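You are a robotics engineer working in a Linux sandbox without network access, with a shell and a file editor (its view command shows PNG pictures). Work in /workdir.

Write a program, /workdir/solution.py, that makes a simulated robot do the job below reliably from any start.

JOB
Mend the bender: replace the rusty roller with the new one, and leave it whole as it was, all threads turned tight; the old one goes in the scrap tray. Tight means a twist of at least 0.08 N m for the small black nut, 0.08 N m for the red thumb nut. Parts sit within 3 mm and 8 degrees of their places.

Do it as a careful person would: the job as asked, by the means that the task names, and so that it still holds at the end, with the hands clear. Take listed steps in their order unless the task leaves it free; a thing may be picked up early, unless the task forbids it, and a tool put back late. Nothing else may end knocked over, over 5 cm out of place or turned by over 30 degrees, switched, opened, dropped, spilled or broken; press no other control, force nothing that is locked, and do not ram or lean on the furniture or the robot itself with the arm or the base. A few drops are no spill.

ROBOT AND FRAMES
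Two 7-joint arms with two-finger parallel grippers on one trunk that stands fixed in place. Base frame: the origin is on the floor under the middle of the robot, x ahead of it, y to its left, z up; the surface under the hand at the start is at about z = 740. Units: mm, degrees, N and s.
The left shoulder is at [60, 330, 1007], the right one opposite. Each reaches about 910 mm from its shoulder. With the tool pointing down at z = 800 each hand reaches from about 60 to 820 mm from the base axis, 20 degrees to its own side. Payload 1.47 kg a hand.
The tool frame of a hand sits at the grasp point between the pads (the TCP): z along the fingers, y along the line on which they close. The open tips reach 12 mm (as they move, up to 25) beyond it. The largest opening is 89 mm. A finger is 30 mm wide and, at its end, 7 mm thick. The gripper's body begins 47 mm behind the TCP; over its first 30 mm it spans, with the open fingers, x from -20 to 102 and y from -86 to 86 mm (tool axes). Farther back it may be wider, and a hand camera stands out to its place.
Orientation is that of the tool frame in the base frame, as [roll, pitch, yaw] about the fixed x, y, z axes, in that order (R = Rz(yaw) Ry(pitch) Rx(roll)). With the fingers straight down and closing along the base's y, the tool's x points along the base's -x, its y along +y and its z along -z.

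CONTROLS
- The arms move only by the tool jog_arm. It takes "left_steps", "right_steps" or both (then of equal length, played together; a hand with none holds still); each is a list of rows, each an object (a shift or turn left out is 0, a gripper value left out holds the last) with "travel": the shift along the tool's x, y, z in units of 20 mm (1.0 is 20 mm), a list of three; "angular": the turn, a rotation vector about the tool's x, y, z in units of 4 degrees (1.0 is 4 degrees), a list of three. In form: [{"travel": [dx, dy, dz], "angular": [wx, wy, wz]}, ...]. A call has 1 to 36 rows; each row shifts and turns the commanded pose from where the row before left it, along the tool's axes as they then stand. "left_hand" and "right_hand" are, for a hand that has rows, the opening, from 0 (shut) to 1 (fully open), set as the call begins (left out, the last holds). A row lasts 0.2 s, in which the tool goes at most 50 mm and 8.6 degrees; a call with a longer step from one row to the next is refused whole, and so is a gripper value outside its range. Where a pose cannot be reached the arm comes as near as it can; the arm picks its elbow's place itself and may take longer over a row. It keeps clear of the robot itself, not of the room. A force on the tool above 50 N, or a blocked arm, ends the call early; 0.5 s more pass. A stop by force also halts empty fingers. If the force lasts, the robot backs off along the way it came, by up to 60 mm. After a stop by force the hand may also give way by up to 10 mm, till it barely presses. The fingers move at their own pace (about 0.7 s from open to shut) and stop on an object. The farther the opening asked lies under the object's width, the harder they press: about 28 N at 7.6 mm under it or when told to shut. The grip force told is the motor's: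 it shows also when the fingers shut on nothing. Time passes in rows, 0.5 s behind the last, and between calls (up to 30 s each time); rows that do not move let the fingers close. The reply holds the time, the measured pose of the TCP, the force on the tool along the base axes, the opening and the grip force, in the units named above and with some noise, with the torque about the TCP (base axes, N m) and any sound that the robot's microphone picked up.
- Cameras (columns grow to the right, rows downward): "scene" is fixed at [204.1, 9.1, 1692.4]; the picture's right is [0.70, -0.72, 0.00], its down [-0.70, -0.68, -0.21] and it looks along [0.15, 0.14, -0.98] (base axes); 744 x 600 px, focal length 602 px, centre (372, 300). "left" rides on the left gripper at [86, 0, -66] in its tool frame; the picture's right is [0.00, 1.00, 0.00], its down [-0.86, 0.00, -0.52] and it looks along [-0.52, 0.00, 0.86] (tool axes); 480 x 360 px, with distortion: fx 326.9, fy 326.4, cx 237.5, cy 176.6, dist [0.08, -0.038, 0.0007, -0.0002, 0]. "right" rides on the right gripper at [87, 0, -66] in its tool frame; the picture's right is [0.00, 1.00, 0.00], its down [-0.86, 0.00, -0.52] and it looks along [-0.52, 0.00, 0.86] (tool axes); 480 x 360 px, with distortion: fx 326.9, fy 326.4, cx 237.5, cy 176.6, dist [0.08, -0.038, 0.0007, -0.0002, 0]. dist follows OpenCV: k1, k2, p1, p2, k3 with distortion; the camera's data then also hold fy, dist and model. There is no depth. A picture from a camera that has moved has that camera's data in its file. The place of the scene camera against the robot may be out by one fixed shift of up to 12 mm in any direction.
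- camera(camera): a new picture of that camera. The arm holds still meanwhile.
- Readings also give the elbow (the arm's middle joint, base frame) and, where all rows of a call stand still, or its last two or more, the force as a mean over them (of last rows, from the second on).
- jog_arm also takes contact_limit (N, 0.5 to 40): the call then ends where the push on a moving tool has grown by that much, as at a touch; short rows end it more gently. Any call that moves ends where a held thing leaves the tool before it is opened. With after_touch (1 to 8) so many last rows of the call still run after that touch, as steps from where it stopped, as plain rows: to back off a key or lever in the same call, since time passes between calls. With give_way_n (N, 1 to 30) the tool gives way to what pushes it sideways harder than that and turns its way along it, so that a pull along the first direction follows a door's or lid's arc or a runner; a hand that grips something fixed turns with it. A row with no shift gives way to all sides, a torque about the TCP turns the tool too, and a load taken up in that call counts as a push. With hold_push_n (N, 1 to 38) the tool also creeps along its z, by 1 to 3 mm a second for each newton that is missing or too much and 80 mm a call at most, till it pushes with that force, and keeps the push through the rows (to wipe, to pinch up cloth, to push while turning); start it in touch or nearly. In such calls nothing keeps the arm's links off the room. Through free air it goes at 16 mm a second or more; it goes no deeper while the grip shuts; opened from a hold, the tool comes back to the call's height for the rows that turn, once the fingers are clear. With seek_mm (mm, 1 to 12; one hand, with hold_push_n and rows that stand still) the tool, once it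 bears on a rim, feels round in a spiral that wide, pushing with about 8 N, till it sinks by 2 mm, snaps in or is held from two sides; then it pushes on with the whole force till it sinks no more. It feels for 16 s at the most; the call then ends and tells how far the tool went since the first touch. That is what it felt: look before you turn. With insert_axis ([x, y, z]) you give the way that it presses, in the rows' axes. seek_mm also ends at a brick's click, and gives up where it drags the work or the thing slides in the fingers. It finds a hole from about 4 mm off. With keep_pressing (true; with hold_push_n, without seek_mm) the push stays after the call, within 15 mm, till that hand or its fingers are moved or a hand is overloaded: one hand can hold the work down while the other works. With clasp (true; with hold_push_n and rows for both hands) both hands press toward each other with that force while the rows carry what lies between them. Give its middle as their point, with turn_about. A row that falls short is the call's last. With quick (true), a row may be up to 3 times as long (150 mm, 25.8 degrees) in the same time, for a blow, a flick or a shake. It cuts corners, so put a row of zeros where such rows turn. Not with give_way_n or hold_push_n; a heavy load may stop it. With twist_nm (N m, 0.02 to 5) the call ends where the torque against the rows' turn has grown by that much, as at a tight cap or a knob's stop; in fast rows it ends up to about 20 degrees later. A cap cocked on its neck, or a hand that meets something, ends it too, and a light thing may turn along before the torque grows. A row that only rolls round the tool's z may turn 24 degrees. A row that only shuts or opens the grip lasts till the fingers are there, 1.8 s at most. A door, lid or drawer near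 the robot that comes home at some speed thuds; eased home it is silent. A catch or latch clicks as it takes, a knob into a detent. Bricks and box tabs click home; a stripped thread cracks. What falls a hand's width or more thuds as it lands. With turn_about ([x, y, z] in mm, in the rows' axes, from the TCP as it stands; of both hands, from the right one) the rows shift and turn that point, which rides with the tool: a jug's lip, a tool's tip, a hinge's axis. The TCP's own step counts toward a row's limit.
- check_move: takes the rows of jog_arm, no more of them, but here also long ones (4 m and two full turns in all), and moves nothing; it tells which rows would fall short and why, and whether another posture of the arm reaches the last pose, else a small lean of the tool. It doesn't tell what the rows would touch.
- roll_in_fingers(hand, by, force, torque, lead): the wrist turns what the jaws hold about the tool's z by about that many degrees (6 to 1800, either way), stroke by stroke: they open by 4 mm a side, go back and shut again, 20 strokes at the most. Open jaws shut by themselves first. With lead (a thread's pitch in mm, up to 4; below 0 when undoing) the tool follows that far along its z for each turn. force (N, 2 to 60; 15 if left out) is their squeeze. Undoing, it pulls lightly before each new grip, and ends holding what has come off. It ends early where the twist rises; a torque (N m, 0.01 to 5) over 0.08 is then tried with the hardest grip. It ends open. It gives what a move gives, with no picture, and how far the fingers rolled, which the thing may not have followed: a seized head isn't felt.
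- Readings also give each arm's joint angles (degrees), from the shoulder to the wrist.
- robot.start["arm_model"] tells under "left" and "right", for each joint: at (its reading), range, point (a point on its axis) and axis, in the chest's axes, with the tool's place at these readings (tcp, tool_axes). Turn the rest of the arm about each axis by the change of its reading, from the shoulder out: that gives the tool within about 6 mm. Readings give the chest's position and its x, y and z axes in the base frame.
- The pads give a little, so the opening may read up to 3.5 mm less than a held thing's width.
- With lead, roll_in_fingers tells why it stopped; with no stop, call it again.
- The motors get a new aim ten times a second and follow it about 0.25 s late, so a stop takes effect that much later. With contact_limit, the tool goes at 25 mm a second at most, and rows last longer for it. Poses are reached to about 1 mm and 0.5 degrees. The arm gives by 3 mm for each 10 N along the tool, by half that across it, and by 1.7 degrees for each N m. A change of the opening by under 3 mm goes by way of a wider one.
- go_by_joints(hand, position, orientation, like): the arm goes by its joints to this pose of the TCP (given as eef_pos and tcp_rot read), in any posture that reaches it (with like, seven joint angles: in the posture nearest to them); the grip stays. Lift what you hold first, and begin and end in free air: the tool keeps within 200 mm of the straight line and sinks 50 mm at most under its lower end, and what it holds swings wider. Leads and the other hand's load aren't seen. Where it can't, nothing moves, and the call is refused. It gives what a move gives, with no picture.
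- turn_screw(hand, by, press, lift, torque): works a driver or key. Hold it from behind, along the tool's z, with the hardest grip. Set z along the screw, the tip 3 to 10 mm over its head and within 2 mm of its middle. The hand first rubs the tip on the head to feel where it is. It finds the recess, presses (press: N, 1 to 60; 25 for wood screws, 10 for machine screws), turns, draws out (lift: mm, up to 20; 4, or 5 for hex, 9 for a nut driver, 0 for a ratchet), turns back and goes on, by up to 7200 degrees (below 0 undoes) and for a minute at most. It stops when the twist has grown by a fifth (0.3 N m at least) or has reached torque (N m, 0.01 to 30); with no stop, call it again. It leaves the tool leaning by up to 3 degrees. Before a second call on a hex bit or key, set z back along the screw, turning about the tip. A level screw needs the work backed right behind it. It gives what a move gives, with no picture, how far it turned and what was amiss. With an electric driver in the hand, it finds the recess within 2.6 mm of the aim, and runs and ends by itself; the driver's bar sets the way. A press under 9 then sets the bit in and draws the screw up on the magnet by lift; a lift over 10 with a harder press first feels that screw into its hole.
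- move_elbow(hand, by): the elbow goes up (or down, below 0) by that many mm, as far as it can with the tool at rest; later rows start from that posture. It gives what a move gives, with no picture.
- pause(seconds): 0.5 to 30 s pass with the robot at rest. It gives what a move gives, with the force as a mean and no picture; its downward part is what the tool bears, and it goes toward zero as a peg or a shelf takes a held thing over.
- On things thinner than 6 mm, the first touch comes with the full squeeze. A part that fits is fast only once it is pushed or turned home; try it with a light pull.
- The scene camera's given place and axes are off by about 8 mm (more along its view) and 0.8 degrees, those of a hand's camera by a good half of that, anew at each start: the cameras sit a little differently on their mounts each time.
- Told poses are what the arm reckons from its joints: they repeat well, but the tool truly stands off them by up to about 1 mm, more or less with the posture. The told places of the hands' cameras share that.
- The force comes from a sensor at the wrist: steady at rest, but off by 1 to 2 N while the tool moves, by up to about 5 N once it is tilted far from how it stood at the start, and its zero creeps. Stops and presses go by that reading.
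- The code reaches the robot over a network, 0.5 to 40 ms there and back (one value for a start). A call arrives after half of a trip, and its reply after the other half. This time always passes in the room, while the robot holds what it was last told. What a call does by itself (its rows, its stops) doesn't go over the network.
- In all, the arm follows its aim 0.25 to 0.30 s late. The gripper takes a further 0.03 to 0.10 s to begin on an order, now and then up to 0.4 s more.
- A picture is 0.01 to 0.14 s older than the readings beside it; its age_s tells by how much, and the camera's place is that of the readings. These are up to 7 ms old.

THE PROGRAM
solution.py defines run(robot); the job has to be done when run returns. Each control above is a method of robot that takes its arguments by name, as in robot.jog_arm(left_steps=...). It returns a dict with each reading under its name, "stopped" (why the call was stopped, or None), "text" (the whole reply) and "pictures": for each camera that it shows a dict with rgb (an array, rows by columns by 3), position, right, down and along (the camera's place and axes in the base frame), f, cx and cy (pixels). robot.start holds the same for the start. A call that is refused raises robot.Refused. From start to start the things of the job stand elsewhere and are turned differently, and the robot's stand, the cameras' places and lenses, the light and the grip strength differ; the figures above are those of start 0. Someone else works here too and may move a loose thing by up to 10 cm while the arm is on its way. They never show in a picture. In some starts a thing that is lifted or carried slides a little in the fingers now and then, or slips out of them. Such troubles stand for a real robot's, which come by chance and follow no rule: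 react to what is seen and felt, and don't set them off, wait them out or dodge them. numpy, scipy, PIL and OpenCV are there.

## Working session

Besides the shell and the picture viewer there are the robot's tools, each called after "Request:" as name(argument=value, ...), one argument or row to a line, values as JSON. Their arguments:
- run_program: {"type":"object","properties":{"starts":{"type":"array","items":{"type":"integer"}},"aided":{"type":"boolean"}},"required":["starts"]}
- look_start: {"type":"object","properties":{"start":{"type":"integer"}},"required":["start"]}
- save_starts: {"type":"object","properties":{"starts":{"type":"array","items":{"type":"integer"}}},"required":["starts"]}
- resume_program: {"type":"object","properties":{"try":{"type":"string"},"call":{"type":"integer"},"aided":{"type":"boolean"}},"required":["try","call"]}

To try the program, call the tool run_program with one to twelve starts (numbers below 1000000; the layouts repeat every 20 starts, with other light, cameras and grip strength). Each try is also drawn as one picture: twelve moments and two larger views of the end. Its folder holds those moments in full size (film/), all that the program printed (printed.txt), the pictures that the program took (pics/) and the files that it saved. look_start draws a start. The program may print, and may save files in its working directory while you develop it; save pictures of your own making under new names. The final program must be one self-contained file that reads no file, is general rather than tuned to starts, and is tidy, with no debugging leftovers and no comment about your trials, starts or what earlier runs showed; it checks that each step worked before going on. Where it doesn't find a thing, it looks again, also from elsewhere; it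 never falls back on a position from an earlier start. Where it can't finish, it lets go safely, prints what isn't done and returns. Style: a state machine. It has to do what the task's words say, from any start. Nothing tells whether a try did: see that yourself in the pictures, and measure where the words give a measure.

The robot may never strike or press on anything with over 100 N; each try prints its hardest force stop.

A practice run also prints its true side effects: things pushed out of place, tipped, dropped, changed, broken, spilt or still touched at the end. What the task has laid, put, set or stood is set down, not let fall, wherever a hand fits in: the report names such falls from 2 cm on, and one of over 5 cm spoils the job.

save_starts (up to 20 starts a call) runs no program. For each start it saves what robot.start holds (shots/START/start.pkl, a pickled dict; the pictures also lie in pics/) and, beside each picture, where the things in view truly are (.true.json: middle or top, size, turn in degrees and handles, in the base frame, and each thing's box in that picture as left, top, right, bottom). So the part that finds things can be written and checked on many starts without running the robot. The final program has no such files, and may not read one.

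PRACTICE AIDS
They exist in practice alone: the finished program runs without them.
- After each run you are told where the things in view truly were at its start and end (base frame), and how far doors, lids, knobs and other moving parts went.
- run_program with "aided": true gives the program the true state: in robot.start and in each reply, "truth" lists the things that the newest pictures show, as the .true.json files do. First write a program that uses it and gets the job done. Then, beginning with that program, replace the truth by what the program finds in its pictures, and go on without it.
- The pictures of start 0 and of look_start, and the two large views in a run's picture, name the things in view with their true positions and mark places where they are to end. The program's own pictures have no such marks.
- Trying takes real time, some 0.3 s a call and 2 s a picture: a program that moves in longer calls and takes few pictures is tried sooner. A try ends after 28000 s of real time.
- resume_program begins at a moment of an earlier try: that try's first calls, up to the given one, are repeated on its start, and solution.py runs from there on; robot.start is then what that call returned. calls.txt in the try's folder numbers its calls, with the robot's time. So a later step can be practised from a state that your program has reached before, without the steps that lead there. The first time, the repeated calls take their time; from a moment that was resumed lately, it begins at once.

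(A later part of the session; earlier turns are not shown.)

Request:
run_program(
  starts=[0,1,4,8,11,15],
  aided=true,
)

```text
start 0: the program ran to its end; ended at 33 s after 25 calls; force stops 0; side effects: none; picture: runs/015_start0/film.png
truly, at the start (base frame, mm): new roller middle [392.0, -86.0, 758.0], turned -131.0 degrees; brass guide roller middle [426.0, 103.0, 767.0], turned -90.0 degrees; brass guide roller middle [426.0, 37.0, 767.0], turned -90.0 degrees; crank middle [403.0, 35.0, 805.0], turned -90.0 degrees; white spacer middle [403.0, 70.0, 802.0], turned -90.0 degrees; small black nut middle [426.0, 103.0, 779.0], turned -90.0 degrees; small black nut middle [426.0, 37.0, 779.0], turned -90.0 degrees; red thumb nut middle [403.0, 70.0, 813.0], turned -90.0 degrees; rusty roller middle [403.0, 70.0, 778.0], turned -90.0 degrees; scrap top [349.0, 266.0, 744.0], turned -125.0 degrees; scrap tray middle [349.0, 266.0, 754.0], turned -125.0 degrees; pick carton middle [403.0, -240.0, 749.0], turned -82.0 degrees; knob carton middle [483.0, -250.0, 752.0], turned -96.0 degrees; pickup carton middle [568.0, -240.0, 753.0], turned -86.0 degrees; wax tin middle [323.0, -250.0, 749.0], turned -90.0 degrees; bender leaflet middle [700.0, 191.0, 873.0], turned -84.0 degrees
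truly, at the end (base frame, mm): new roller middle [392.0, -86.0, 758.0], turned -131.0 degrees; brass guide roller middle [426.0, 103.0, 767.0], turned -90.0 degrees; brass guide roller middle [426.0, 37.0, 767.0], turned -90.0 degrees; crank middle [403.0, 35.0, 805.0], turned -90.0 degrees; white spacer middle [403.0, 70.0, 802.0], turned -90.0 degrees; small black nut middle [426.0, 103.0, 779.0], turned -90.0 degrees; small black nut middle [426.0, 37.0, 779.0], turned -90.0 degrees; red thumb nut middle [403.0, 70.0, 813.0], turned -90.0 degrees; rusty roller middle [403.0, 70.0, 778.0], turned -90.0 degrees; scrap top [349.0, 266.0, 744.0], turned -125.0 degrees; scrap tray middle [349.0, 266.0, 754.0], turned -125.0 degrees; bender leaflet middle [700.0, 191.0, 873.0], turned -84.0 degrees; knob carton middle [483.0, -250.0, 752.0], turned -96.0 degrees; pickup carton middle [568.0, -240.0, 753.0], turned -86.0 degrees
truly, parts that move: blue card box inner wall turns from 90 (shut) to 0 (open) degrees: 0 at the start, 0 to 0 on the way, 0 at the end; blue card box wall top turns from 90 (shut) to 0 (open) degrees: 0 at the start, 0 to 0 on the way, 0 at the end

start 1: the program crashed; ended at 36 s after 26 calls; force stops 0; side effects: fb top nut is still touched; picture: runs/015_start1/film.png
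truly, at the start (base frame, mm): new roller middle [438.0, 119.0, 758.0], turned 168.0 degrees; brass guide roller middle [376.0, 53.0, 767.0], turned -90.0 degrees; brass guide roller middle [376.0, -13.0, 767.0], turned -90.0 degrees; crank middle [353.0, -15.0, 805.0], turned -90.0 degrees; white spacer middle [353.0, 20.0, 802.0], turned -90.0 degrees; small black nut middle [376.0, 53.0, 779.0], turned -90.0 degrees; small black nut middle [376.0, -13.0, 779.0], turned -90.0 degrees; red thumb nut middle [353.0, 20.0, 813.0], turned -90.0 degrees; rusty roller middle [353.0, 20.0, 778.0], turned -90.0 degrees; scrap top [307.0, 247.0, 744.0], turned -60.0 degrees; bender leaflet middle [592.0, 130.0, 873.0], turned -91.0 degrees; scrap tray middle [307.0, 247.0, 754.0], turned -60.0 degrees; pick carton middle [353.0, -290.0, 749.0], turned -82.0 degrees; knob carton middle [433.0, -300.0, 752.0], turned -96.0 degrees; pickup carton middle [518.0, -290.0, 753.0], turned -86.0 degrees
truly, at the end (base frame, mm): new roller middle [438.0, 119.0, 758.0], turned 168.0 degrees; brass guide roller middle [376.0, 53.0, 767.0], turned -90.0 degrees; crank middle [353.0, -15.0, 806.0], turned -90.0 degrees; white spacer middle [353.0, 20.0, 802.0], turned -89.0 degrees; small black nut middle [376.0, 53.0, 779.0], turned -90.0 degrees; red thumb nut middle [353.0, 20.0, 813.0], turned -90.0 degrees; rusty roller middle [353.0, 20.0, 778.0], turned -90.0 degrees; scrap top [307.0, 247.0, 744.0], turned -60.0 degrees; scrap tray middle [307.0, 247.0, 754.0], turned -60.0 degrees; bender leaflet middle [592.0, 130.0, 873.0], turned -91.0 degrees; pickup carton middle [518.0, -290.0, 753.0], turned -86.0 degrees
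Traceback (most recent call last):
  File "solution.py", line 116, in run
    R.sync(); R.grip(25); R.mv([g[0], g[1], 900])
                          ~~~~^^^^^^^^^^^^^^^^^^^
  File "solution.py", line 34, in mv
    s.d.call('jog_arm', **a, **kw); rows = rows[36:]
    ~~~~~~~~^^^^^^^^^^^^^^^^^^^^^^
  File "solution.py", line 65, in call
    s.last = getattr(s.r, name)(**kw); s.note(s.last); return s.last
             ~~~~~~~~~~~~~~~~~~^^^^^^
Refused: row 1 steps farther than a row can; nothing moved

start 4: the program crashed; ended at 36 s after 26 calls; force stops 0; side effects: fb top nut is still touched; picture: runs/015_start4/film.png
truly, at the start (base frame, mm): new roller middle [409.0, -29.0, 758.0], turned 178.0 degrees; brass guide roller middle [426.0, 153.0, 767.0], turned -90.0 degrees; brass guide roller middle [426.0, 87.0, 767.0], turned -90.0 degrees; crank middle [403.0, 85.0, 805.0], turned -90.0 degrees; white spacer middle [403.0, 120.0, 802.0], turned -90.0 degrees; small black nut middle [426.0, 153.0, 779.0], turned -90.0 degrees; small black nut middle [426.0, 87.0, 779.0], turned -90.0 degrees; red thumb nut middle [403.0, 120.0, 813.0], turned -90.0 degrees; rusty roller middle [403.0, 120.0, 778.0], turned -90.0 degrees; scrap top [458.0, 304.0, 744.0], turned -108.0 degrees; scrap tray middle [458.0, 304.0, 754.0], turned -108.0 degrees; bender leaflet middle [709.0, 162.0, 873.0], turned -76.0 degrees; pick carton middle [403.0, -190.0, 749.0], turned -82.0 degrees; wax tin middle [323.0, -200.0, 749.0], turned -90.0 degrees; knob carton middle [483.0, -200.0, 752.0], turned -96.0 degrees; pickup carton middle [568.0, -190.0, 753.0], turned -86.0 degrees
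truly, at the end (base frame, mm): new roller middle [409.0, -29.0, 758.0], turned 178.0 degrees; brass guide roller middle [426.0, 153.0, 767.0], turned -90.0 degrees; brass guide roller middle [426.0, 87.0, 767.0], turned -90.0 degrees; crank middle [403.0, 85.0, 806.0], turned -90.0 degrees; white spacer middle [403.0, 120.0, 802.0], turned -90.0 degrees; small black nut middle [426.0, 153.0, 779.0], turned -90.0 degrees; small black nut middle [426.0, 87.0, 779.0], turned -90.0 degrees; red thumb nut middle [403.0, 120.0, 813.0], turned -90.0 degrees; rusty roller middle [403.0, 120.0, 778.0], turned -90.0 degrees; scrap top [458.0, 304.0, 744.0], turned -108.0 degrees; scrap tray middle [458.0, 304.0, 754.0], turned -108.0 degrees; bender leaflet middle [709.0, 162.0, 873.0], turned -76.0 degrees; pickup carton middle [568.0, -190.0, 753.0], turned -86.0 degrees
truly, parts that move: blue card box inner wall turns from 90 (shut) to 0 (open) degrees: 0 at the start, 0 to 0 on the way, 0 at the end
Traceback (most recent call last):
  File "solution.py", line 116, in run
    R.sync(); R.grip(25); R.mv([g[0], g[1], 900])
                          ~~~~^^^^^^^^^^^^^^^^^^^
  File "solution.py", line 34, in mv
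    s.d.call('jog_arm', **a, **kw); rows = rows[36:]
    ~~~~~~~~^^^^^^^^^^^^^^^^^^^^^^
  File "solution.py", line 65, in call
    s.last = getattr(s.r, name)(**kw); s.note(s.last); return s.last
             ~~~~~~~~~~~~~~~~~~^^^^^^
Refused: row 1 steps farther than a row can; nothing moved

start 8: the program ran to its end; ended at 32 s after 25 calls; force stops 0; side effects: none; picture: runs/015_start8/film.png
truly, at the start (base frame, mm): new roller middle [251.0, 5.0, 758.0], turned 173.0 degrees; brass guide roller middle [376.0, 53.0, 767.0], turned -90.0 degrees; brass guide roller middle [376.0, -13.0, 767.0], turned -90.0 degrees; crank middle [353.0, -15.0, 805.0], turned -90.0 degrees; white spacer middle [353.0, 20.0, 802.0], turned -90.0 degrees; small black nut middle [376.0, 53.0, 779.0], turned -90.0 degrees; small black nut middle [376.0, -13.0, 779.0], turned -90.0 degrees; red thumb nut middle [353.0, 20.0, 813.0], turned -90.0 degrees; rusty roller middle [353.0, 20.0, 778.0], turned -90.0 degrees; scrap top [380.0, 206.0, 744.0], turned -101.0 degrees; scrap tray middle [380.0, 206.0, 754.0], turned -101.0 degrees; bender leaflet middle [654.0, 20.0, 873.0], turned -87.0 degrees; knob carton middle [433.0, -300.0, 752.0], turned -96.0 degrees; pickup carton middle [518.0, -290.0, 753.0], turned -86.0 degrees; pick carton middle [353.0, -290.0, 749.0], turned -82.0 degrees; wax tin middle [273.0, -300.0, 749.0], turned -90.0 degrees
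truly, at the end (base frame, mm): new roller middle [251.0, 5.0, 758.0], turned 173.0 degrees; brass guide roller middle [376.0, 53.0, 767.0], turned -90.0 degrees; brass guide roller middle [376.0, -13.0, 767.0], turned -90.0 degrees; crank middle [353.0, -15.0, 805.0], turned -90.0 degrees; white spacer middle [353.0, 20.0, 802.0], turned -89.0 degrees; small black nut middle [376.0, 53.0, 779.0], turned -90.0 degrees; small black nut middle [376.0, -13.0, 779.0], turned -90.0 degrees; red thumb nut middle [353.0, 20.0, 813.0], turned -90.0 degrees; rusty roller middle [353.0, 20.0, 778.0], turned -90.0 degrees; scrap top [380.0, 206.0, 744.0], turned -101.0 degrees; scrap tray middle [380.0, 206.0, 754.0], turned -101.0 degrees; bender leaflet middle [654.0, 20.0, 873.0], turned -87.0 degrees; pick carton middle [353.0, -290.0, 749.0], turned -82.0 degrees; knob carton middle [433.0, -300.0, 752.0], turned -96.0 degrees; wax tin middle [273.0, -300.0, 749.0], turned -90.0 degrees; pickup carton middle [518.0, -290.0, 753.0], turned -86.0 degrees
truly, parts that move: blue card box inner wall turns from 90 (shut) to 0 (open) degrees: 0 at the start, 0 to 0 on the way, 0 at the end

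start 11: the program crashed; ended at 34 s after 25 calls; force stops 0; side effects: fb top nut is still touched; picture: runs/015_start11/film.png
truly, at the start (base frame, mm): new roller middle [483.0, 112.0, 758.0], turned 29.0 degrees; brass guide roller middle [376.0, 53.0, 767.0], turned -90.0 degrees; brass guide roller middle [376.0, -13.0, 767.0], turned -90.0 degrees; crank middle [353.0, -15.0, 805.0], turned -90.0 degrees; small black nut middle [376.0, 53.0, 779.0], turned -90.0 degrees; small black nut middle [376.0, -13.0, 779.0], turned -90.0 degrees; red thumb nut middle [353.0, 20.0, 813.0], turned -90.0 degrees; rusty roller middle [353.0, 20.0, 778.0], turned -90.0 degrees; scrap top [360.0, 246.0, 744.0], turned -82.0 degrees; scrap tray middle [360.0, 246.0, 754.0], turned -82.0 degrees; bender leaflet middle [668.0, 95.0, 873.0], turned -101.0 degrees; pick carton middle [353.0, -290.0, 749.0], turned -82.0 degrees; knob carton middle [433.0, -300.0, 752.0], turned -96.0 degrees; pickup carton middle [518.0, -290.0, 753.0], turned -86.0 degrees; wax tin middle [273.0, -300.0, 749.0], turned -90.0 degrees
truly, at the end (base frame, mm): new roller middle [483.0, 112.0, 758.0], turned 29.0 degrees; brass guide roller middle [376.0, 53.0, 767.0], turned -90.0 degrees; crank middle [353.0, -15.0, 806.0], turned -90.0 degrees; white spacer middle [353.0, 20.0, 802.0], turned -88.0 degrees; small black nut middle [376.0, 53.0, 779.0], turned -90.0 degrees; red thumb nut middle [353.0, 20.0, 813.0], turned -90.0 degrees; rusty roller middle [353.0, 20.0, 778.0], turned -90.0 degrees; scrap top [360.0, 246.0, 744.0], turned -82.0 degrees; scrap tray middle [360.0, 246.0, 754.0], turned -82.0 degrees; bender leaflet middle [668.0, 95.0, 873.0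], turned -101.0 degrees; pick carton middle [353.0, -290.0, 749.0], turned -82.0 degrees; knob carton middle [433.0, -300.0, 752.0], turned -96.0 degrees; wax tin middle [273.0, -300.0, 749.0], turned -90.0 degrees; pickup carton middle [518.0, -290.0, 753.0], turned -86.0 degrees
Traceback (most recent call last):
  File "solution.py", line 116, in run
    R.sync(); R.grip(25); R.mv([g[0], g[1], 900])
                          ~~~~^^^^^^^^^^^^^^^^^^^
  File "solution.py", line 34, in mv
    s.d.call('jog_arm', **a, **kw); rows = rows[36:]
    ~~~~~~~~^^^^^^^^^^^^^^^^^^^^^^
  File "solution.py", line 65, in call
    s.last = getattr(s.r, name)(**kw); s.note(s.last); return s.last
             ~~~~~~~~~~~~~~~~~~^^^^^^
Refused: row 1 steps farther than a row can; nothing moved

start 15: the program crashed; ended at 35 s after 25 calls; force stops 0; side effects: none; picture: runs/015_start15/film.png
truly, at the start (base frame, mm): new roller middle [717.0, -107.0, 758.0], turned -160.0 degrees; brass guide roller middle [576.0, 53.0, 767.0], turned -90.0 degrees; brass guide roller middle [576.0, -13.0, 767.0], turned -90.0 degrees; crank middle [553.0, -14.0, 805.0], turned -90.0 degrees; white spacer middle [553.0, 20.0, 802.0], turned -90.0 degrees; small black nut middle [576.0, 53.0, 779.0], turned -90.0 degrees; small black nut middle [576.0, -13.0, 779.0], turned -90.0 degrees; red thumb nut middle [553.0, 20.0, 813.0], turned -90.0 degrees; rusty roller middle [553.0, 20.0, 778.0], turned -90.0 degrees; scrap top [614.0, 260.0, 744.0], turned -87.0 degrees; wax tin middle [473.0, -300.0, 749.0], turned -90.0 degrees; pick carton middle [553.0, -290.0, 749.0], turned -82.0 degrees; scrap tray middle [614.0, 260.0, 754.0], turned -87.0 degrees
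truly, at the end (base frame, mm): new roller middle [717.0, -107.0, 758.0], turned -160.0 degrees; brass guide roller middle [576.0, 53.0, 767.0], turned -90.0 degrees; brass guide roller middle [576.0, -13.0, 767.0], turned -90.0 degrees; crank middle [553.0, -14.0, 805.0], turned -90.0 degrees; white spacer middle [553.0, 20.0, 802.0], turned -90.0 degrees; small black nut middle [576.0, 53.0, 779.0], turned -90.0 degrees; small black nut middle [576.0, -13.0, 779.0], turned -90.0 degrees; red thumb nut middle [553.0, 20.0, 813.0], turned -90.0 degrees; rusty roller middle [553.0, 20.0, 778.0], turned -90.0 degrees; scrap top [614.0, 260.0, 744.0], turned -87.0 degrees; scrap tray middle [614.0, 260.0, 754.0], turned -87.0 degrees; bender leaflet middle [869.0, 75.0, 873.0], turned -86.0 degrees; pickup carton middle [718.0, -290.0, 753.0], turned -86.0 degrees
Traceback (most recent call last):
  File "solution.py", line 116, in run
    R.sync(); R.grip(25); R.mv([g[0], g[1], 900])
                          ~~~~^^^^^^^^^^^^^^^^^^^
  File "solution.py", line 34, in mv
    s.d.call('jog_arm', **a, **kw); rows = rows[36:]
    ~~~~~~~~^^^^^^^^^^^^^^^^^^^^^^
  File "solution.py", line 65, in call
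    s.last = getattr(s.r, name)(**kw); s.note(s.last); return s.last
             ~~~~~~~~~~~~~~~~~~^^^^^^
Refused: row 1 steps farther than a row can; nothing moved
```

```bash
cd /workdir && cut -c1-700 runs/015_start0/out.txt; for s in 1 4 8 11 15; do echo == $s; grep -v CHECK runs/015_start$s/out.txt | grep -E '^l |refused|twist|step|pause|\[\(' | cut -c1-260; done
```

```text
l start t 0.0 [403.1, 227.1, 1043.4] [180.0, 0.0, 179.9] F [0.0, 0.0, 0.0] M [0.0, 0.0, 0.0] op 88.8 J [50.9, -27.2, -27.6, 127.0, -12.5, 77.7, -151.4] E [19.9, 416.9, 1288.9]  
l joints [  51.    0.  -39.   70.    0.   35. -151.] t 1.9 [652.8, 204.7, 1499.2] [-119.6, 58.0, -127.7] F [-0.2, 0.8, -0.8] M [-0.06, -0.12, -0.11] op 88.8 J [47.3, 0.0, -35.4, 69.8, 0.2, 35.3, -151.7] E [111.9, 319.1, 1299.8]  
0]]
r mv  [ 446.1 -122.8 1130. ] -0 0 t 3.1 [445.9, -123.1, 1129.4] [180.0, 0.0, 180.0] F [-0.1, 0.2, -0.2] M [-0.03, -0.01, 0.0] op 88.8 J [45.3, -6.9, -15.7, 97.5, -1.9, 89.1, -150.2] E [80.0, -329.2, 1304.2]  
r mv  [ 400.  -60. 1150.] -180 31 t 9.1 [399.7, -59.4, 1149.4] [179.9, -31.0, -0.1] F [-0.4, 0.4, -1.3] M [-0.05, -0.16, -0.04] op 88.8 J [17.1, -28.4, 24.4, 121.3, -9.8, 61.4, 44.3] E [-38.9, -337.9, 1288.0]  
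CHECK [{'travel': [0, 0, 1]}] {'stopped': None, 'text': 'every row is in reach', 'every row is in reach': '', 'truth': [{'name': 'new roller', 'centre': [392.0, -86.0, 758.0], 'size': [39.0, 39.0, 36.0], 'yaw': -131.0, 'tilt': 0, 'foot_top_z': [740.0, 776.0]}, {'name': 'brass guide roller', 'centre': [426.0, 103.0, 767.0], 'size': [31.0, 31.0, 14.0], 'yaw': -90.0, 'tilt': 0, 'foot_top_z': [760.0, 774.0]}, {'name': 'brass guide roller', 'centre': [426.0, 37.0, 767.0], 'size': [31.0, 31.0, 14.0], 'yaw': -90.0, 'tilt': 0, 'foot_top_z': [760.0, 774.0]}, {'name': 'crank', 'centre': [403.0, 35.0, 805.0], 'size': [96.0, 26.0, 41.0], 'yaw': -90.0, 'tilt': 3, 'foot_top_z': [783.0, 828.0]}, {'name': '
CHECK [{'travel': [25, 0, 0]}] {'stopped': None, 'text': 'right hand would fall short: row 1 (row 1: the arm is stretched; short by 225.0 mm and 0.0 degrees; no clear posture reaches the last pose from here)', 'right hand would fall short': 'row 1 (row 1: the arm is stretched; short by 225.0 mm and 0.0 degrees; no clear posture reaches the last pose from here)', 'truth': [{'name': 'new roller', 'centre': [392.0, -86.0, 758.0], 'size': [39.0, 39.0, 36.0], 'yaw': -131.0, 'tilt': 0, 'foot_top_z': [740.0, 776.0]}, {'name': 'brass guide roller', 'centre': [426.0, 103.0, 767.0], 'size': [31.0, 31.0, 14.0], 'yaw': -90.0, 'tilt': 0, 'foot_top_z': [760.0, 774.0]}, {'name': 'brass guide roller', 'cent
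CHECK [{'angular': [0, 0, 40]}] {'stopped': None, 'text': 'every row is in reach', 'every row is in reach': '', 'truth': [{'name': 'new roller', 'centre': [392.0, -86.0, 758.0], 'size': [39.0, 39.0, 36.0], 'yaw': -131.0, 'tilt': 0, 'foot_top_z': [740.0, 776.0]}, {'name': 'brass guide roller', 'centre': [426.0, 103.0, 767.0], 'size': [31.0, 31.0, 14.0], 'yaw': -90.0, 'tilt': 0, 'foot_top_z': [760.0, 774.0]}, {'name': 'brass guide roller', 'centre': [426.0, 37.0, 767.0], 'size': [31.0, 31.0, 14.0], 'yaw': -90.0, 'tilt': 0, 'foot_top_z': [760.0, 774.0]}, {'name': 'crank', 'centre': [403.0, 35.0, 805.0], 'size': [96.0, 26.0, 41.0], 'yaw': -90.0, 'tilt': 3, 'foot_top_z': [783.0, 828.0]}, {'name':
CHECK [{'angular': [0, 0, -20]}, {'angular': [0, 0, -20]}, {'angular': [0, 0, -20]}] {'stopped': None, 'text': 'every row is in reach', 'every row is in reach': '', 'truth': [{'name': 'new roller', 'centre': [392.0, -86.0, 758.0], 'size': [39.0, 39.0, 36.0], 'yaw': -131.0, 'tilt': 0, 'foot_top_z': [740.0, 776.0]}, {'name': 'brass guide roller', 'centre': [426.0, 103.0, 767.0], 'size': [31.0, 31.0, 14.0], 'yaw': -90.0, 'tilt': 0, 'foot_top_z': [760.0, 774.0]}, {'name': 'brass guide roller', 'centre': [426.0, 37.0, 767.0], 'size': [31.0, 31.0, 14.0], 'yaw': -90.0, 'tilt': 0, 'foot_top_z': [760.0, 774.0]}, {'name': 'crank', 'centre': [403.0, 35.0, 805.0], 'size': [96.0, 26.0, 41.0], 'yaw': -90.
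r mv  [403.  70. 950.] -90 0 t 12.5 [403.2, 70.5, 949.5] [179.9, 0.0, 90.0] F [-0.2, 0.0, -0.1] M [0.0, -0.03, 0.0] op 0.0 J [34.8, 12.2, 15.9, 105.3, -3.8, 63.0, -37.9] E [142.9, -255.0, 1283.0]  
r mv  [403.  70. 855.] -90 0 t 14.1 [403.1, 70.1, 854.5] [179.9, 0.0, 89.9] F [-0.1, 0.1, 0.0] M [0.0, -0.02, 0.01] op 0.0 J [35.2, 19.0, 15.3, 112.8, -6.6, 49.0, -35.9] E [169.0, -236.1, 1268.0]  
   TRUTH white spacer [403.0, 70.0, 802.0] -90.0 1 [797.0, 807.0]
r mv  [403.  70. 835.] -90 0 t 16.6 [403.4, 70.6, 843.4] [179.9, 0.0, 89.9] F [-0.1, 0.0, 0.5] M [0.02, -0.01, 0.0] op 0.0 J [35.2, 20.1, 15.2, 113.2, -7.1, 47.5, -35.6] E [173.3, -233.0, 1264.9] stopped in row 10 (right hand): the force on the tool changed by as much as was asked; the commanded pose now lies on the row's line, as far along as  
r pause t 17.6 [403.4, 70.5, 843.4] [179.9, 0.0, 89.9] F [-0.2, 0.1, 0.1] M [0.0, -0.02, 0.0] op 0.0 J [35.3, 20.1, 15.2, 113.2, -7.1, 47.5, -35.6] E [173.3, -233.0, 1264.9]  
[-0.11, 0.08, 0.31]
r mv  [403.  70. 880.] -90 0 t 18.4 [402.4, 69.5, 880.3] [179.8, -0.1, 89.9] F [0.0, 0.2, 0.0] M [-0.04, 0.0, 0.0] op 0.0 J [34.7, 16.5, 15.9, 111.7, -5.7, 52.4, -36.5] E [160.0, -242.9, 1274.1]  
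r mv  [426. 103. 880.] -35 0 t 20.6 [426.2, 102.6, 879.9] [-179.9, 0.0, 145.3] F [-0.1, 0.4, 0.2] M [-0.05, -0.02, 0.0] op 24.8 J [29.2, 25.1, 23.7, 100.7, -11.8, 56.7, -87.8] E [195.9, -228.8, 1252.0]  
   TRUTH crank [403.0, 35.0, 806.0] -90.0 2 [783.0, 828.0]
r mv  [426. 103. 802.] -35 0 t 24.4 [426.1, 103.6, 803.4] [180.0, 0.0, 145.2] F [0.3, 0.7, 2.7] M [-0.08, 0.05, 0.0] op 24.8 J [30.6, 32.1, 21.7, 103.8, -15.6, 47.0, -85.2] E [220.0, -213.0, 1228.9]  
   TRUTH crank [403.0, 35.0, 805.0] -90.0 3 [783.0, 828.0]
r grip 0 t 25.3 [425.3, 103.0, 801.4] [180.0, 0.0, 145.3] F [0.1, 1.0, 0.0] M [0.01, -0.04, 0.04] op 15.5 J [30.6, 32.1, 21.7, 104.2, -15.7, 46.6, -85.1] E [220.0, -213.0, 1228.9]  
r twist t 26.5 [425.4, 102.9, 801.4] [179.8, 0.0, 144.0] F [-0.5, 0.4, 0.0] M [0.02, -0.08, 0.1] op 15.5 J [30.7, 32.0, 21.5, 104.4, -15.6, 46.3, -84.0] E [218.9, -213.0, 1230.1] stopped in row 3 (right hand): the torque grew by the amount asked; the commanded pose is now the measured one 
0]]
stopped in row 3 (right hand): the torque grew by the amount asked; the commanded pose is now the measured one
r pause t 27.5 [425.4, 102.9, 801.4] [179.9, 0.0, 144.0] F [-0.2, -0.1, 0.1] M [0.0, -0.03, 0.06] op 15.5 J [30.7, 32.0, 21.5, 104.3, -15.5, 46.4, -84.0] E [218.9, -213.0, 1230.1]  
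r step t 28.5 [425.4, 102.9, 801.4] [179.8, 0.0, 143.6] F [0.1, -0.1, 0.1] M [0.01, 0.0, 0.08] op 15.5 J [30.7, 32.0, 21.5, 104.4, -15.5, 46.4, -83.6] E [218.9, -213.0, 1230.1]  
r step t 29.4 [425.4, 102.9, 801.4] [179.8, 0.0, 143.1] F [0.0, 0.0, 0.1] M [-0.01, -0.01, 0.07] op 15.5 J [30.8, 32.0, 21.4, 104.4, -15.4, 46.3, -83.1] E [218.9, -213.0, 1230.1]  
r step t 30.4 [425.4, 102.9, 801.3] [179.9, 0.0, 142.5] F [0.2, -0.1, -0.2] M [0.0, 0.03, 0.07] op 15.9 J [30.9, 32.0, 21.3, 104.4, -15.3, 46.3, -82.6] E [218.9, -213.0, 1230.1]  
[([426.0, 103.0, 779.0], -90.0), ([426.0, 37.0, 779.0], -90.0)]
   TRUTH crank [403.0, 35.0, 806.0] -90.0 2 [783.0, 828.0]
r grip 25 t 31.4 [426.5, 103.8, 802.5] [179.8, 0.0, 142.5] F [2.0, 2.2, 0.8] M [-0.04, 0.05, 0.02] op 24.4 J [31.0, 32.0, 21.3, 104.0, -15.3, 46.5, -82.6] E [219.1, -211.9, 1229.0]  
   TRUTH crank [403.0, 35.0, 805.0] -90.0 3 [783.0, 828.0]
r mv  [426. 103. 900.] -35 0 t 32.6 [425.7, 102.6, 899.9] [179.8, 0.0, 144.5] F [-0.1, 0.0, 0.2] M [-0.01, -0.01, -0.01] op 24.8 J [28.5, 23.6, 24.8, 99.6, -11.2, 59.1, -87.3] E [191.1, -234.0, 1256.2]  
== 1
l start t 0.0 [503.0, 335.7, 1016.8] [-179.9, 0.0, 180.0] F [0.0, 0.0, 0.0] M [0.0, 0.0, 0.0] op 88.7 J [75.1, 64.0, -114.6, 110.8, 56.4, 101.2, 135.1] E [171.1, 96.9, 1154.9]  
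l elbow t 1.8 [502.8, 335.9, 1016.8] [-179.9, -0.1, 180.0] F [-0.2, 0.0, -0.3] M [0.01, -0.04, 0.0] op 88.7 J [121.7, 11.6, -126.8, 115.8, 9.8, 71.5, 171.2] E [81.0, 284.0, 1300.1]  
l joints [ 122.    0. -110.   70.    0.   35.  171.] t 3.6 [652.8, 203.0, 1499.7] [151.1, 72.6, 137.9] F [-1.1, -1.7, 2.3] M [0.12, 0.28, 0.27] op 88.7 J [119.1, -0.6, -106.4, 69.6, -1.3, 35.5, 172.0] E [112.8, 321.2, 1300.1]  
r pause t 18.9 [353.2, 20.4, 843.9] [179.9, -0.1, 89.9] F [0.0, 0.0, 0.3] M [-0.01, 0.0, 0.0] op 0.0 J [31.0, 8.2, 19.2, 129.7, -4.0, 42.5, -36.9] E [128.9, -268.0, 1290.0]  
r twist t 31.2 [375.5, 53.2, 811.0] [-179.8, -0.1, 125.2] F [0.1, 0.3, 0.1] M [-0.03, 0.01, 0.01] op 0.0 J [31.8, 19.1, 19.2, 121.5, -9.3, 40.9, -68.1] E [172.0, -239.9, 1267.9]  
r pause t 32.2 [375.5, 53.2, 810.9] [-179.8, -0.1, 125.2] F [0.0, 0.1, 0.2] M [-0.01, -0.01, 0.01] op 0.0 J [31.8, 19.1, 19.2, 121.5, -9.3, 40.9, -68.1] E [172.0, -239.9, 1267.9]  
r step t 33.2 [375.5, 53.2, 810.9] [-179.8, -0.1, 124.5] F [0.0, -0.1, 0.4] M [0.02, -0.01, 0.01] op 0.0 J [31.9, 19.1, 19.1, 121.5, -9.2, 40.9, -67.5] E [172.0, -239.9, 1267.9]  
r step t 34.2 [375.5, 53.2, 810.9] [-179.8, -0.1, 124.0] F [0.0, 0.1, 0.2] M [0.0, -0.01, 0.0] op 0.0 J [32.0, 19.1, 19.0, 121.5, -9.2, 40.9, -67.0] E [172.0, -239.9, 1267.9]  
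r step t 35.1 [375.5, 53.2, 810.9] [-179.8, -0.1, 123.3] F [-0.1, 0.0, 0.3] M [0.01, -0.03, 0.0] op 0.0 J [32.1, 19.1, 18.9, 121.5, -9.1, 40.9, -66.4] E [172.0, -239.9, 1267.9]  
[([376.0, 53.0, 779.0], -90.0), ([376.0, -13.0, 779.0], -90.0)]
== 4
l start t 0.0 [497.5, 360.7, 1054.5] [-180.0, -0.1, 179.9] F [0.0, 0.0, 0.0] M [0.0, 0.0, 0.0] op 88.8 J [69.0, 64.6, -119.1, 105.8, 56.0, 107.8, 131.0] E [194.1, 109.9, 1156.1]  
l elbow t 1.8 [497.7, 361.2, 1054.0] [179.9, -0.1, -180.0] F [-0.3, 0.0, 0.0] M [0.0, -0.05, 0.0] op 88.8 J [125.4, 11.8, -134.2, 111.1, 8.5, 77.4, 168.7] E [77.1, 289.1, 1301.0]  
l joints [ 125.    0. -113.   70.    0.   35.  169.] t 4.1 [652.8, 204.7, 1499.3] [143.4, 71.2, 130.0] F [2.8, -1.7, -3.1] M [-0.03, -0.35, 0.16] op 88.8 J [110.5, 0.2, -98.8, 70.1, 0.4, 34.9, 168.4] E [111.0, 318.0, 1300.1]  
r pause t 19.1 [404.0, 119.7, 844.0] [-179.8, -0.1, 89.9] F [-0.2, -0.2, 0.1] M [0.0, -0.03, 0.0] op 0.0 J [26.0, 29.6, 30.6, 102.6, -18.2, 52.8, -25.4] E [214.0, -224.9, 1238.9]  
r twist t 31.1 [425.6, 153.3, 813.7] [-179.9, 0.1, 124.9] F [0.1, -0.2, 0.0] M [0.01, 0.0, 0.0] op 0.0 J [27.2, 40.8, 32.6, 91.7, -25.5, 55.1, -56.6] E [246.9, -202.1, 1200.0]  
r pause t 32.1 [425.6, 153.0, 813.4] [-179.9, 0.1, 124.9] F [0.0, 0.1, -0.2] M [-0.03, 0.0, 0.0] op 0.0 J [27.1, 40.9, 32.6, 91.8, -25.5, 55.1, -56.6] E [246.9, -202.1, 1200.0]  
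r step t 33.0 [425.6, 153.1, 813.5] [-179.9, 0.1, 124.4] F [0.0, -0.1, -0.1] M [-0.01, 0.0, 0.0] op 0.0 J [27.2, 40.8, 32.5, 91.8, -25.4, 55.1, -56.2] E [246.9, -202.1, 1200.0]  
r step t 34.0 [425.6, 153.1, 813.6] [-179.9, 0.1, 123.9] F [0.0, 0.1, -0.2] M [-0.03, 0.01, -0.01] op 0.0 J [27.3, 40.8, 32.4, 91.8, -25.4, 55.1, -55.7] E [246.9, -202.1, 1200.0]  
r step t 34.9 [425.7, 153.1, 813.7] [-179.9, 0.1, 123.4] F [-0.1, -0.1, -0.3] M [0.0, -0.01, -0.01] op 0.0 J [27.3, 40.7, 32.3, 91.8, -25.3, 55.0, -55.3] E [246.9, -202.1, 1200.0]  
[([426.0, 153.0, 779.0], -90.0), ([426.0, 87.0, 779.0], -90.0)]
== 8
l start t 0.0 [385.7, 255.3, 1066.4] [-180.0, 0.0, 179.9] F [0.0, 0.0, 0.0] M [0.0, 0.0, 0.0] op 88.8 J [18.0, -28.3, -3.9, 127.1, -1.9, 81.1, -165.2] E [-27.0, 362.0, 1290.1]  
l joints [  18.    0.   -6.   70.    0.   35. -165.] t 1.9 [653.6, 203.9, 1499.7] [-137.1, 68.9, -147.2] F [-0.8, -0.6, -0.7] M [0.0, -0.13, 0.12] op 88.8 J [18.7, 0.4, -6.8, 69.2, 0.4, 35.7, -165.6] E [113.0, 318.9, 1300.1]  
r pause t 17.0 [352.9, 19.9, 844.0] [-180.0, -0.2, 90.2] F [0.1, 0.2, 0.1] M [-0.04, 0.02, 0.0] op 0.0 J [40.1, 7.7, 10.1, 129.8, -1.9, 42.4, -38.7] E [123.0, -265.0, 1290.0]  
r twist t 25.6 [376.9, 52.4, 801.4] [-179.6, -0.1, 143.7] F [0.2, 0.2, 0.4] M [-0.01, 0.03, 0.07] op 15.6 J [37.0, 20.0, 13.7, 121.5, -7.1, 39.7, -88.3] E [171.0, -230.8, 1264.8] stopped in row 3 (right hand): the torque grew by the amount asked; the commanded
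r pause t 26.6 [376.9, 52.4, 801.4] [-179.6, -0.1, 143.7] F [0.4, 0.3, -0.1] M [-0.01, 0.03, 0.08] op 15.6 J [37.0, 19.9, 13.7, 121.5, -7.1, 39.7, -88.3] E [171.0, -230.8, 1264.8]  
r step t 27.5 [376.9, 52.4, 801.4] [-179.6, -0.1, 143.3] F [0.1, 0.2, 0.2] M [-0.01, 0.0, 0.07] op 15.6 J [37.0, 19.9, 13.6, 121.5, -7.1, 39.6, -87.9] E [171.0, -230.8, 1264.8]  
r step t 28.5 [376.9, 52.5, 801.3] [-179.6, -0.1, 142.7] F [0.1, 0.2, 0.2] M [0.01, 0.03, 0.1] op 15.6 J [37.1, 19.9, 13.5, 121.5, -7.0, 39.7, -87.4] E [171.0, -230.8, 1264.8]  
r step t 29.4 [376.9, 52.5, 801.4] [-179.5, -0.1, 142.2] F [0.1, 0.1, 0.2] M [-0.05, 0.04, 0.11] op 16.0 J [37.2, 20.0, 13.4, 121.4, -6.9, 39.8, -86.9] E [171.0, -230.8, 1264.8]  
[([376.0, 53.0, 779.0], -91.0), ([376.0, -13.0, 779.0], -90.0)]
== 11
l start t 0.0 [475.1, 304.5, 1015.8] [-180.0, 0.1, 180.0] F [0.0, 0.0, 0.0] M [0.0, 0.0, 0.0] op 88.8 J [30.4, -13.2, -24.5, 121.5, -5.8, 70.5, -171.6] E [54.0, 358.9, 1303.0]  
l joints [  30.    0.  -18.   70.    0.   35. -172.] t 1.8 [652.4, 204.1, 1499.9] [-151.9, 72.6, -162.6] F [0.8, 0.2, 0.4] M [0.01, 0.1, -0.06] op 88.8 J [31.5, 0.2, -19.5, 69.5, -0.3, 35.6, -171.3] E [111.7, 318.9, 1300.1]  
r pause t 17.0 [353.2, 20.6, 844.1] [180.0, 0.0, 89.9] F [0.1, -0.2, 0.2] M [0.04, 0.02, 0.01] op 0.0 J [26.8, 8.6, 23.6, 129.4, -5.0, 42.9, -36.1] E [132.1, -269.9, 1289.9]  
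r twist t 29.2 [376.2, 52.8, 813.4] [-179.9, 0.0, 125.1] F [0.1, 0.2, 0.2] M [-0.03, 0.0, 0.01] op 0.0 J [28.2, 19.2, 22.9, 121.5, -11.1, 41.3, -66.8] E [176.0, -244.9, 1267.8]  
r pause t 30.2 [376.2, 52.8, 813.3] [-179.9, -0.1, 125.1] F [0.2, 0.1, 0.4] M [-0.01, 0.02, 0.01] op 0.0 J [28.1, 19.2, 22.9, 121.5, -11.1, 41.3, -66.8] E [176.0, -244.9, 1267.8]  
r step t 31.2 [376.2, 52.8, 813.3] [-179.9, 0.0, 124.6] F [0.1, -0.1, 0.1] M [0.01, 0.01, 0.01] op 0.0 J [28.2, 19.2, 22.9, 121.5, -11.1, 41.3, -66.3] E [176.0, -244.9, 1267.8]  
r step t 32.1 [376.2, 52.7, 813.3] [-179.9, -0.1, 123.8] F [0.1, 0.2, 0.0] M [-0.03, 0.01, 0.01] op 0.0 J [28.3, 19.2, 22.7, 121.5, -11.0, 41.3, -65.6] E [174.8, -245.2, 1268.1]  
r step t 33.1 [376.2, 52.7, 813.3] [-179.9, 0.0, 123.3] F [0.3, 0.0, 0.1] M [0.01, 0.04, 0.01] op 0.0 J [28.4, 19.2, 22.7, 121.5, -11.0, 41.3, -65.1] E [174.8, -245.2, 1268.1]  
[([376.0, 53.0, 779.0], -90.0), ([376.0, -13.0, 779.0], -90.0)]
== 15
l start t 0.0 [396.1, 239.4, 1103.1] [-180.0, 0.0, -180.0] F [0.0, 0.0, 0.0] M [0.0, 0.0, 0.0] op 88.8 J [21.8, -24.8, -5.1, 118.5, -2.2, 86.3, -162.7] E [-8.9, 362.1, 1295.0]  
l joints [  22.    0.  -10.   70.    0.   35. -163.] t 1.8 [652.6, 204.0, 1498.8] [-132.1, 67.1, -141.8] F [0.0, 0.0, 0.9] M [0.05, 0.15, -0.05] op 88.8 J [20.6, 0.0, -8.6, 70.1, 0.1, 35.1, -162.8] E [111.0, 319.2, 1300.0]  
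r pause t 17.0 [553.6, 20.1, 844.9] [-180.0, 0.0, 89.7] F [-0.1, -0.4, 0.5] M [0.04, 0.01, 0.0] op 0.0 J [26.4, 33.5, 11.0, 91.8, -7.4, 55.4, -49.9] E [239.0, -230.1, 1223.0]  
r twist t 29.8 [575.5, 52.8, 837.8] [180.0, 0.1, 125.1] F [-0.2, -0.3, 0.3] M [0.04, -0.04, 0.0] op 0.0 J [24.5, 42.3, 17.0, 79.5, -13.2, 60.1, -81.2] E [267.1, -218.9, 1190.1]  
r pause t 30.8 [575.6, 52.7, 837.6] [180.0, 0.0, 125.1] F [0.1, -0.4, 0.0] M [0.06, 0.02, 0.01] op 0.0 J [24.5, 42.4, 17.0, 79.5, -13.2, 60.1, -81.2] E [267.1, -218.9, 1190.1]  
r step t 31.8 [575.7, 52.7, 837.7] [180.0, 0.0, 124.6] F [0.1, -0.1, 0.0] M [0.01, 0.01, 0.01] op 0.0 J [24.6, 42.3, 16.9, 79.5, -13.1, 60.1, -80.8] E [267.1, -218.9, 1190.1]  
r step t 32.7 [575.7, 52.7, 837.7] [-180.0, 0.0, 124.1] F [0.1, -0.1, -0.2] M [0.01, 0.01, 0.0] op 0.0 J [24.6, 42.3, 16.8, 79.5, -13.0, 60.1, -80.3] E [267.1, -218.9, 1190.1]  
r step t 33.7 [575.7, 52.7, 837.8] [180.0, 0.1, 123.6] F [0.1, -0.1, 0.1] M [0.01, 0.01, 0.0] op 0.0 J [24.7, 42.3, 16.7, 79.5, -13.0, 60.1, -79.9] E [267.0, -218.1, 1189.9]  
[([576.0, 53.0, 779.0], -90.0), ([576.0, -13.0, 779.0], -90.0)]
```

```bash
cd /workdir && grep -A4 -i seek runs/008_start0/printed.txt | cut -c1-420 | head -30; grep -h 'commanded pose now lies' runs/015_start0/calls.txt runs/*/printed.txt | head -2 | cut -c1-600; head -12 runs/015_start0/calls.txt | cut -c1-200; grep 'TRUTH new' runs/014_start1/out.txt runs/014_start8/out.txt | head -12; grep -h -B1 -A6 'come off' runs/005_start0/printed.txt | cut -c1-400 | head -20
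```

```text
seek t 383.3 [402.8, 70.0, 841.3] [180.0, -0.5, 89.9] F [0.3, 0.5, -3.5] M [0.04, -0.02, 0.0] op 14.1 28.0 stopped in row 3 (right hand): it sank and bears again, or is held from two sides; the commanded pose is now t
stopped in row 3 (right hand): it sank and bears again, or is held from two sides; the commanded pose is now the measured one
pic right new dt 0.8
[('new roller', [403.0, 70.0, 808.0], 180.0, 2, [789.0, 827.0])]
mv  [402.8  70.  885. ] t 385.1 [402.9, 70.3, 887.2] [180.0, 0.2, 89.9] F [-0.4, 0.1, -1.9] M [-0.01, -0.07, 0.0] op 14.1 27.7 
--
seek t 392.4 [402.4, 70.6, 844.6] [179.6, -0.5, 89.9] F [0.7, 0.4, -2.6] M [0.13, -0.07, 0.0] op 14.1 27.8 stopped in row 3 (right hand): it sank and bears again, or is held from two sides; the commanded pose is now t
stopped in row 3 (right hand): it sank and bears again, or is held from two sides; the commanded pose is now the measured one
pic right new dt 0.5
[('new roller', [403.0, 71.0, 811.0], 180.0, 3, [792.0, 831.0])]
mv  [402.4  70.6 885. ] t 394.3 [402.9, 71.0, 885.2] [-179.9, 0.2, 89.9] F [-0.2, 0.1, -1.8] M [-0.01, -0.04, 0.0] op 14.1 28.2 
--
seek t 401.9 [402.8, 71.0, 845.6] [179.7, -0.3, 89.9] F [0.0, -0.7, -0.1] M [0.1, -0.05, 0.0] op 14.1 27.6 stopped in row 3 (right hand): it sank and bears again, or is held from two sides; the commanded pose is now t
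stopped in row 3 (right hand): it sank and bears again, or is held from two sides; the commanded pose is now the measured one
pic right new dt 0.5
[('new roller', [403.0, 71.0, 812.0], 180.0, 4, [793.0, 832.0])]
mv  [402.8  71.  885. ] t 403.6 [402.4, 70.5, 885.5] [-179.9, 0.1, 89.9] F [-0.3, -0.1, -1.8] M [0.02, -0.04, 0.0] op 14.1 27.9 
go [ 500 -100  745] dt 1.9 t 15.1 [500.0, -100.3, 751.8] [180.0, -0.1, -180.0] F [0.1, 0.2, 0.2] M [-0.03, 0.0, 0.01] op 88.8 0.1 J [41.1, 26.3, -13.4, 122.3, 11.0, 32.5, -160.2] stop stopped in row 23 (right hand): the force on the tool changed by as much as was asked; the commanded pose now lies on the row's line, as far along as the tool got []
go [ 500 -100  745] dt 1.1 t 21.9 [500.3, -99.7, 760.8] [180.0, 0.0, -180.0] F [0.1, 0.0, 0.4] M [0.01, -0.01, 0.0] op 59.9 0.1 J [40.7, 25.1, -13.0, 122.3, 9.9, 33.6, -159.5] stop stopped in row 12 (right hand): the force on the tool changed by as much as was asked; the commanded pose now lies on the row's line, as far along as the tool got []
1 1.9 s go_by_joints
2 3.1 s jog_arm
3 9.1 s jog_arm
4 9.1 s camera
5 9.1 s check_move
6 9.1 s check_move
7 9.2 s check_move
8 9.2 s check_move
9 12.5 s jog_arm
10 14.1 s jog_arm
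11 16.6 s jog_arm
12 17.6 s pause
runs/014_start1/out.txt:   TRUTH new roller [462.0, 185.0, 758.0] 161.0 0 [740.0, 776.0]
runs/014_start8/out.txt:   TRUTH new roller [235.0, -62.0, 758.0] 167.0 0 [740.0, 776.0]
runs/014_start8/out.txt:   TRUTH new roller [235.0, -61.0, 758.0] 167.0 0 [740.0, 776.0]
runs/014_start8/out.txt:   TRUTH new roller [235.0, -63.0, 771.0] 167.0 1 [753.0, 789.0]
runs/014_start8/out.txt:   TRUTH new roller [235.0, -63.0, 865.0] 167.0 0 [847.0, 884.0]
runs/014_start8/out.txt:   TRUTH new roller [353.0, -131.0, 866.0] 90.0 0 [848.0, 884.0]
runs/014_start8/out.txt:   TRUTH new roller [236.0, -63.0, 866.0] 167.0 1 [848.0, 884.0]
runs/014_start8/out.txt:   TRUTH new roller [353.0, -131.0, 866.0] 90.0 0 [848.0, 884.0]
runs/014_start8/out.txt:   TRUTH new roller [235.0, -63.0, 866.0] 167.0 0 [848.0, 884.0]
runs/014_start8/out.txt:   TRUTH new roller [354.0, -131.0, 866.0] 90.0 0 [848.0, 884.0]
runs/014_start8/out.txt:   TRUTH new roller [235.0, -63.0, 866.0] 167.0 1 [848.0, 884.0]
runs/014_start8/out.txt:   TRUTH new roller [235.0, -63.0, 771.0] 167.0 1 [753.0, 789.0]
[('crank', [403.0, 35.0, 805.0], -90.0, 4, [781.0, 829.0]), ('white spacer', [403.0, 70.0, 802.0], 48.0, 4, [796.0, 808.0]), ('red thumb nut', [403.0, 70.0, 817.0], 151.0, 0, [810.0, 823.0]), ('rusty roller', [403.0, 70.0, 778.0], -90.0, 0, [760.0, 796.0])]
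roll t 250.6 [402.2, 69.5, 845.2] [179.4, 0.5, -118.8] F [-0.2, 0.1, -0.2] M [-0.02, -0.03, 0.0] op 26.6 28.0 J [0.6, 30.0, 53.8, 112.5, -29.8, 52.2, -171.7] stop it has come off its thread and is still held []
44.4985613822937 : [[1.0, 0.0, 0.0], [0.0, 1.0, 0.0], [0.0, 0.0, 1.0]]
fingers rolled: -900.0
strokes: 6
stopped: it has come off its thread and is still held
[('crank', [403.0, 35.0, 805.0], -90.0, 4, [781.0, 829.0]), ('white spacer', [403.0, 70.0, 802.0], 48.0, 4, [796.0, 808.0]), ('red thumb nut', [403.0, 70.0, 825.0], -29.0, 1, [818.0, 831.0]), ('rusty roller', [403.0, 70.0, 778.0], -90.0, 0, [760.0, 796.0])]
```

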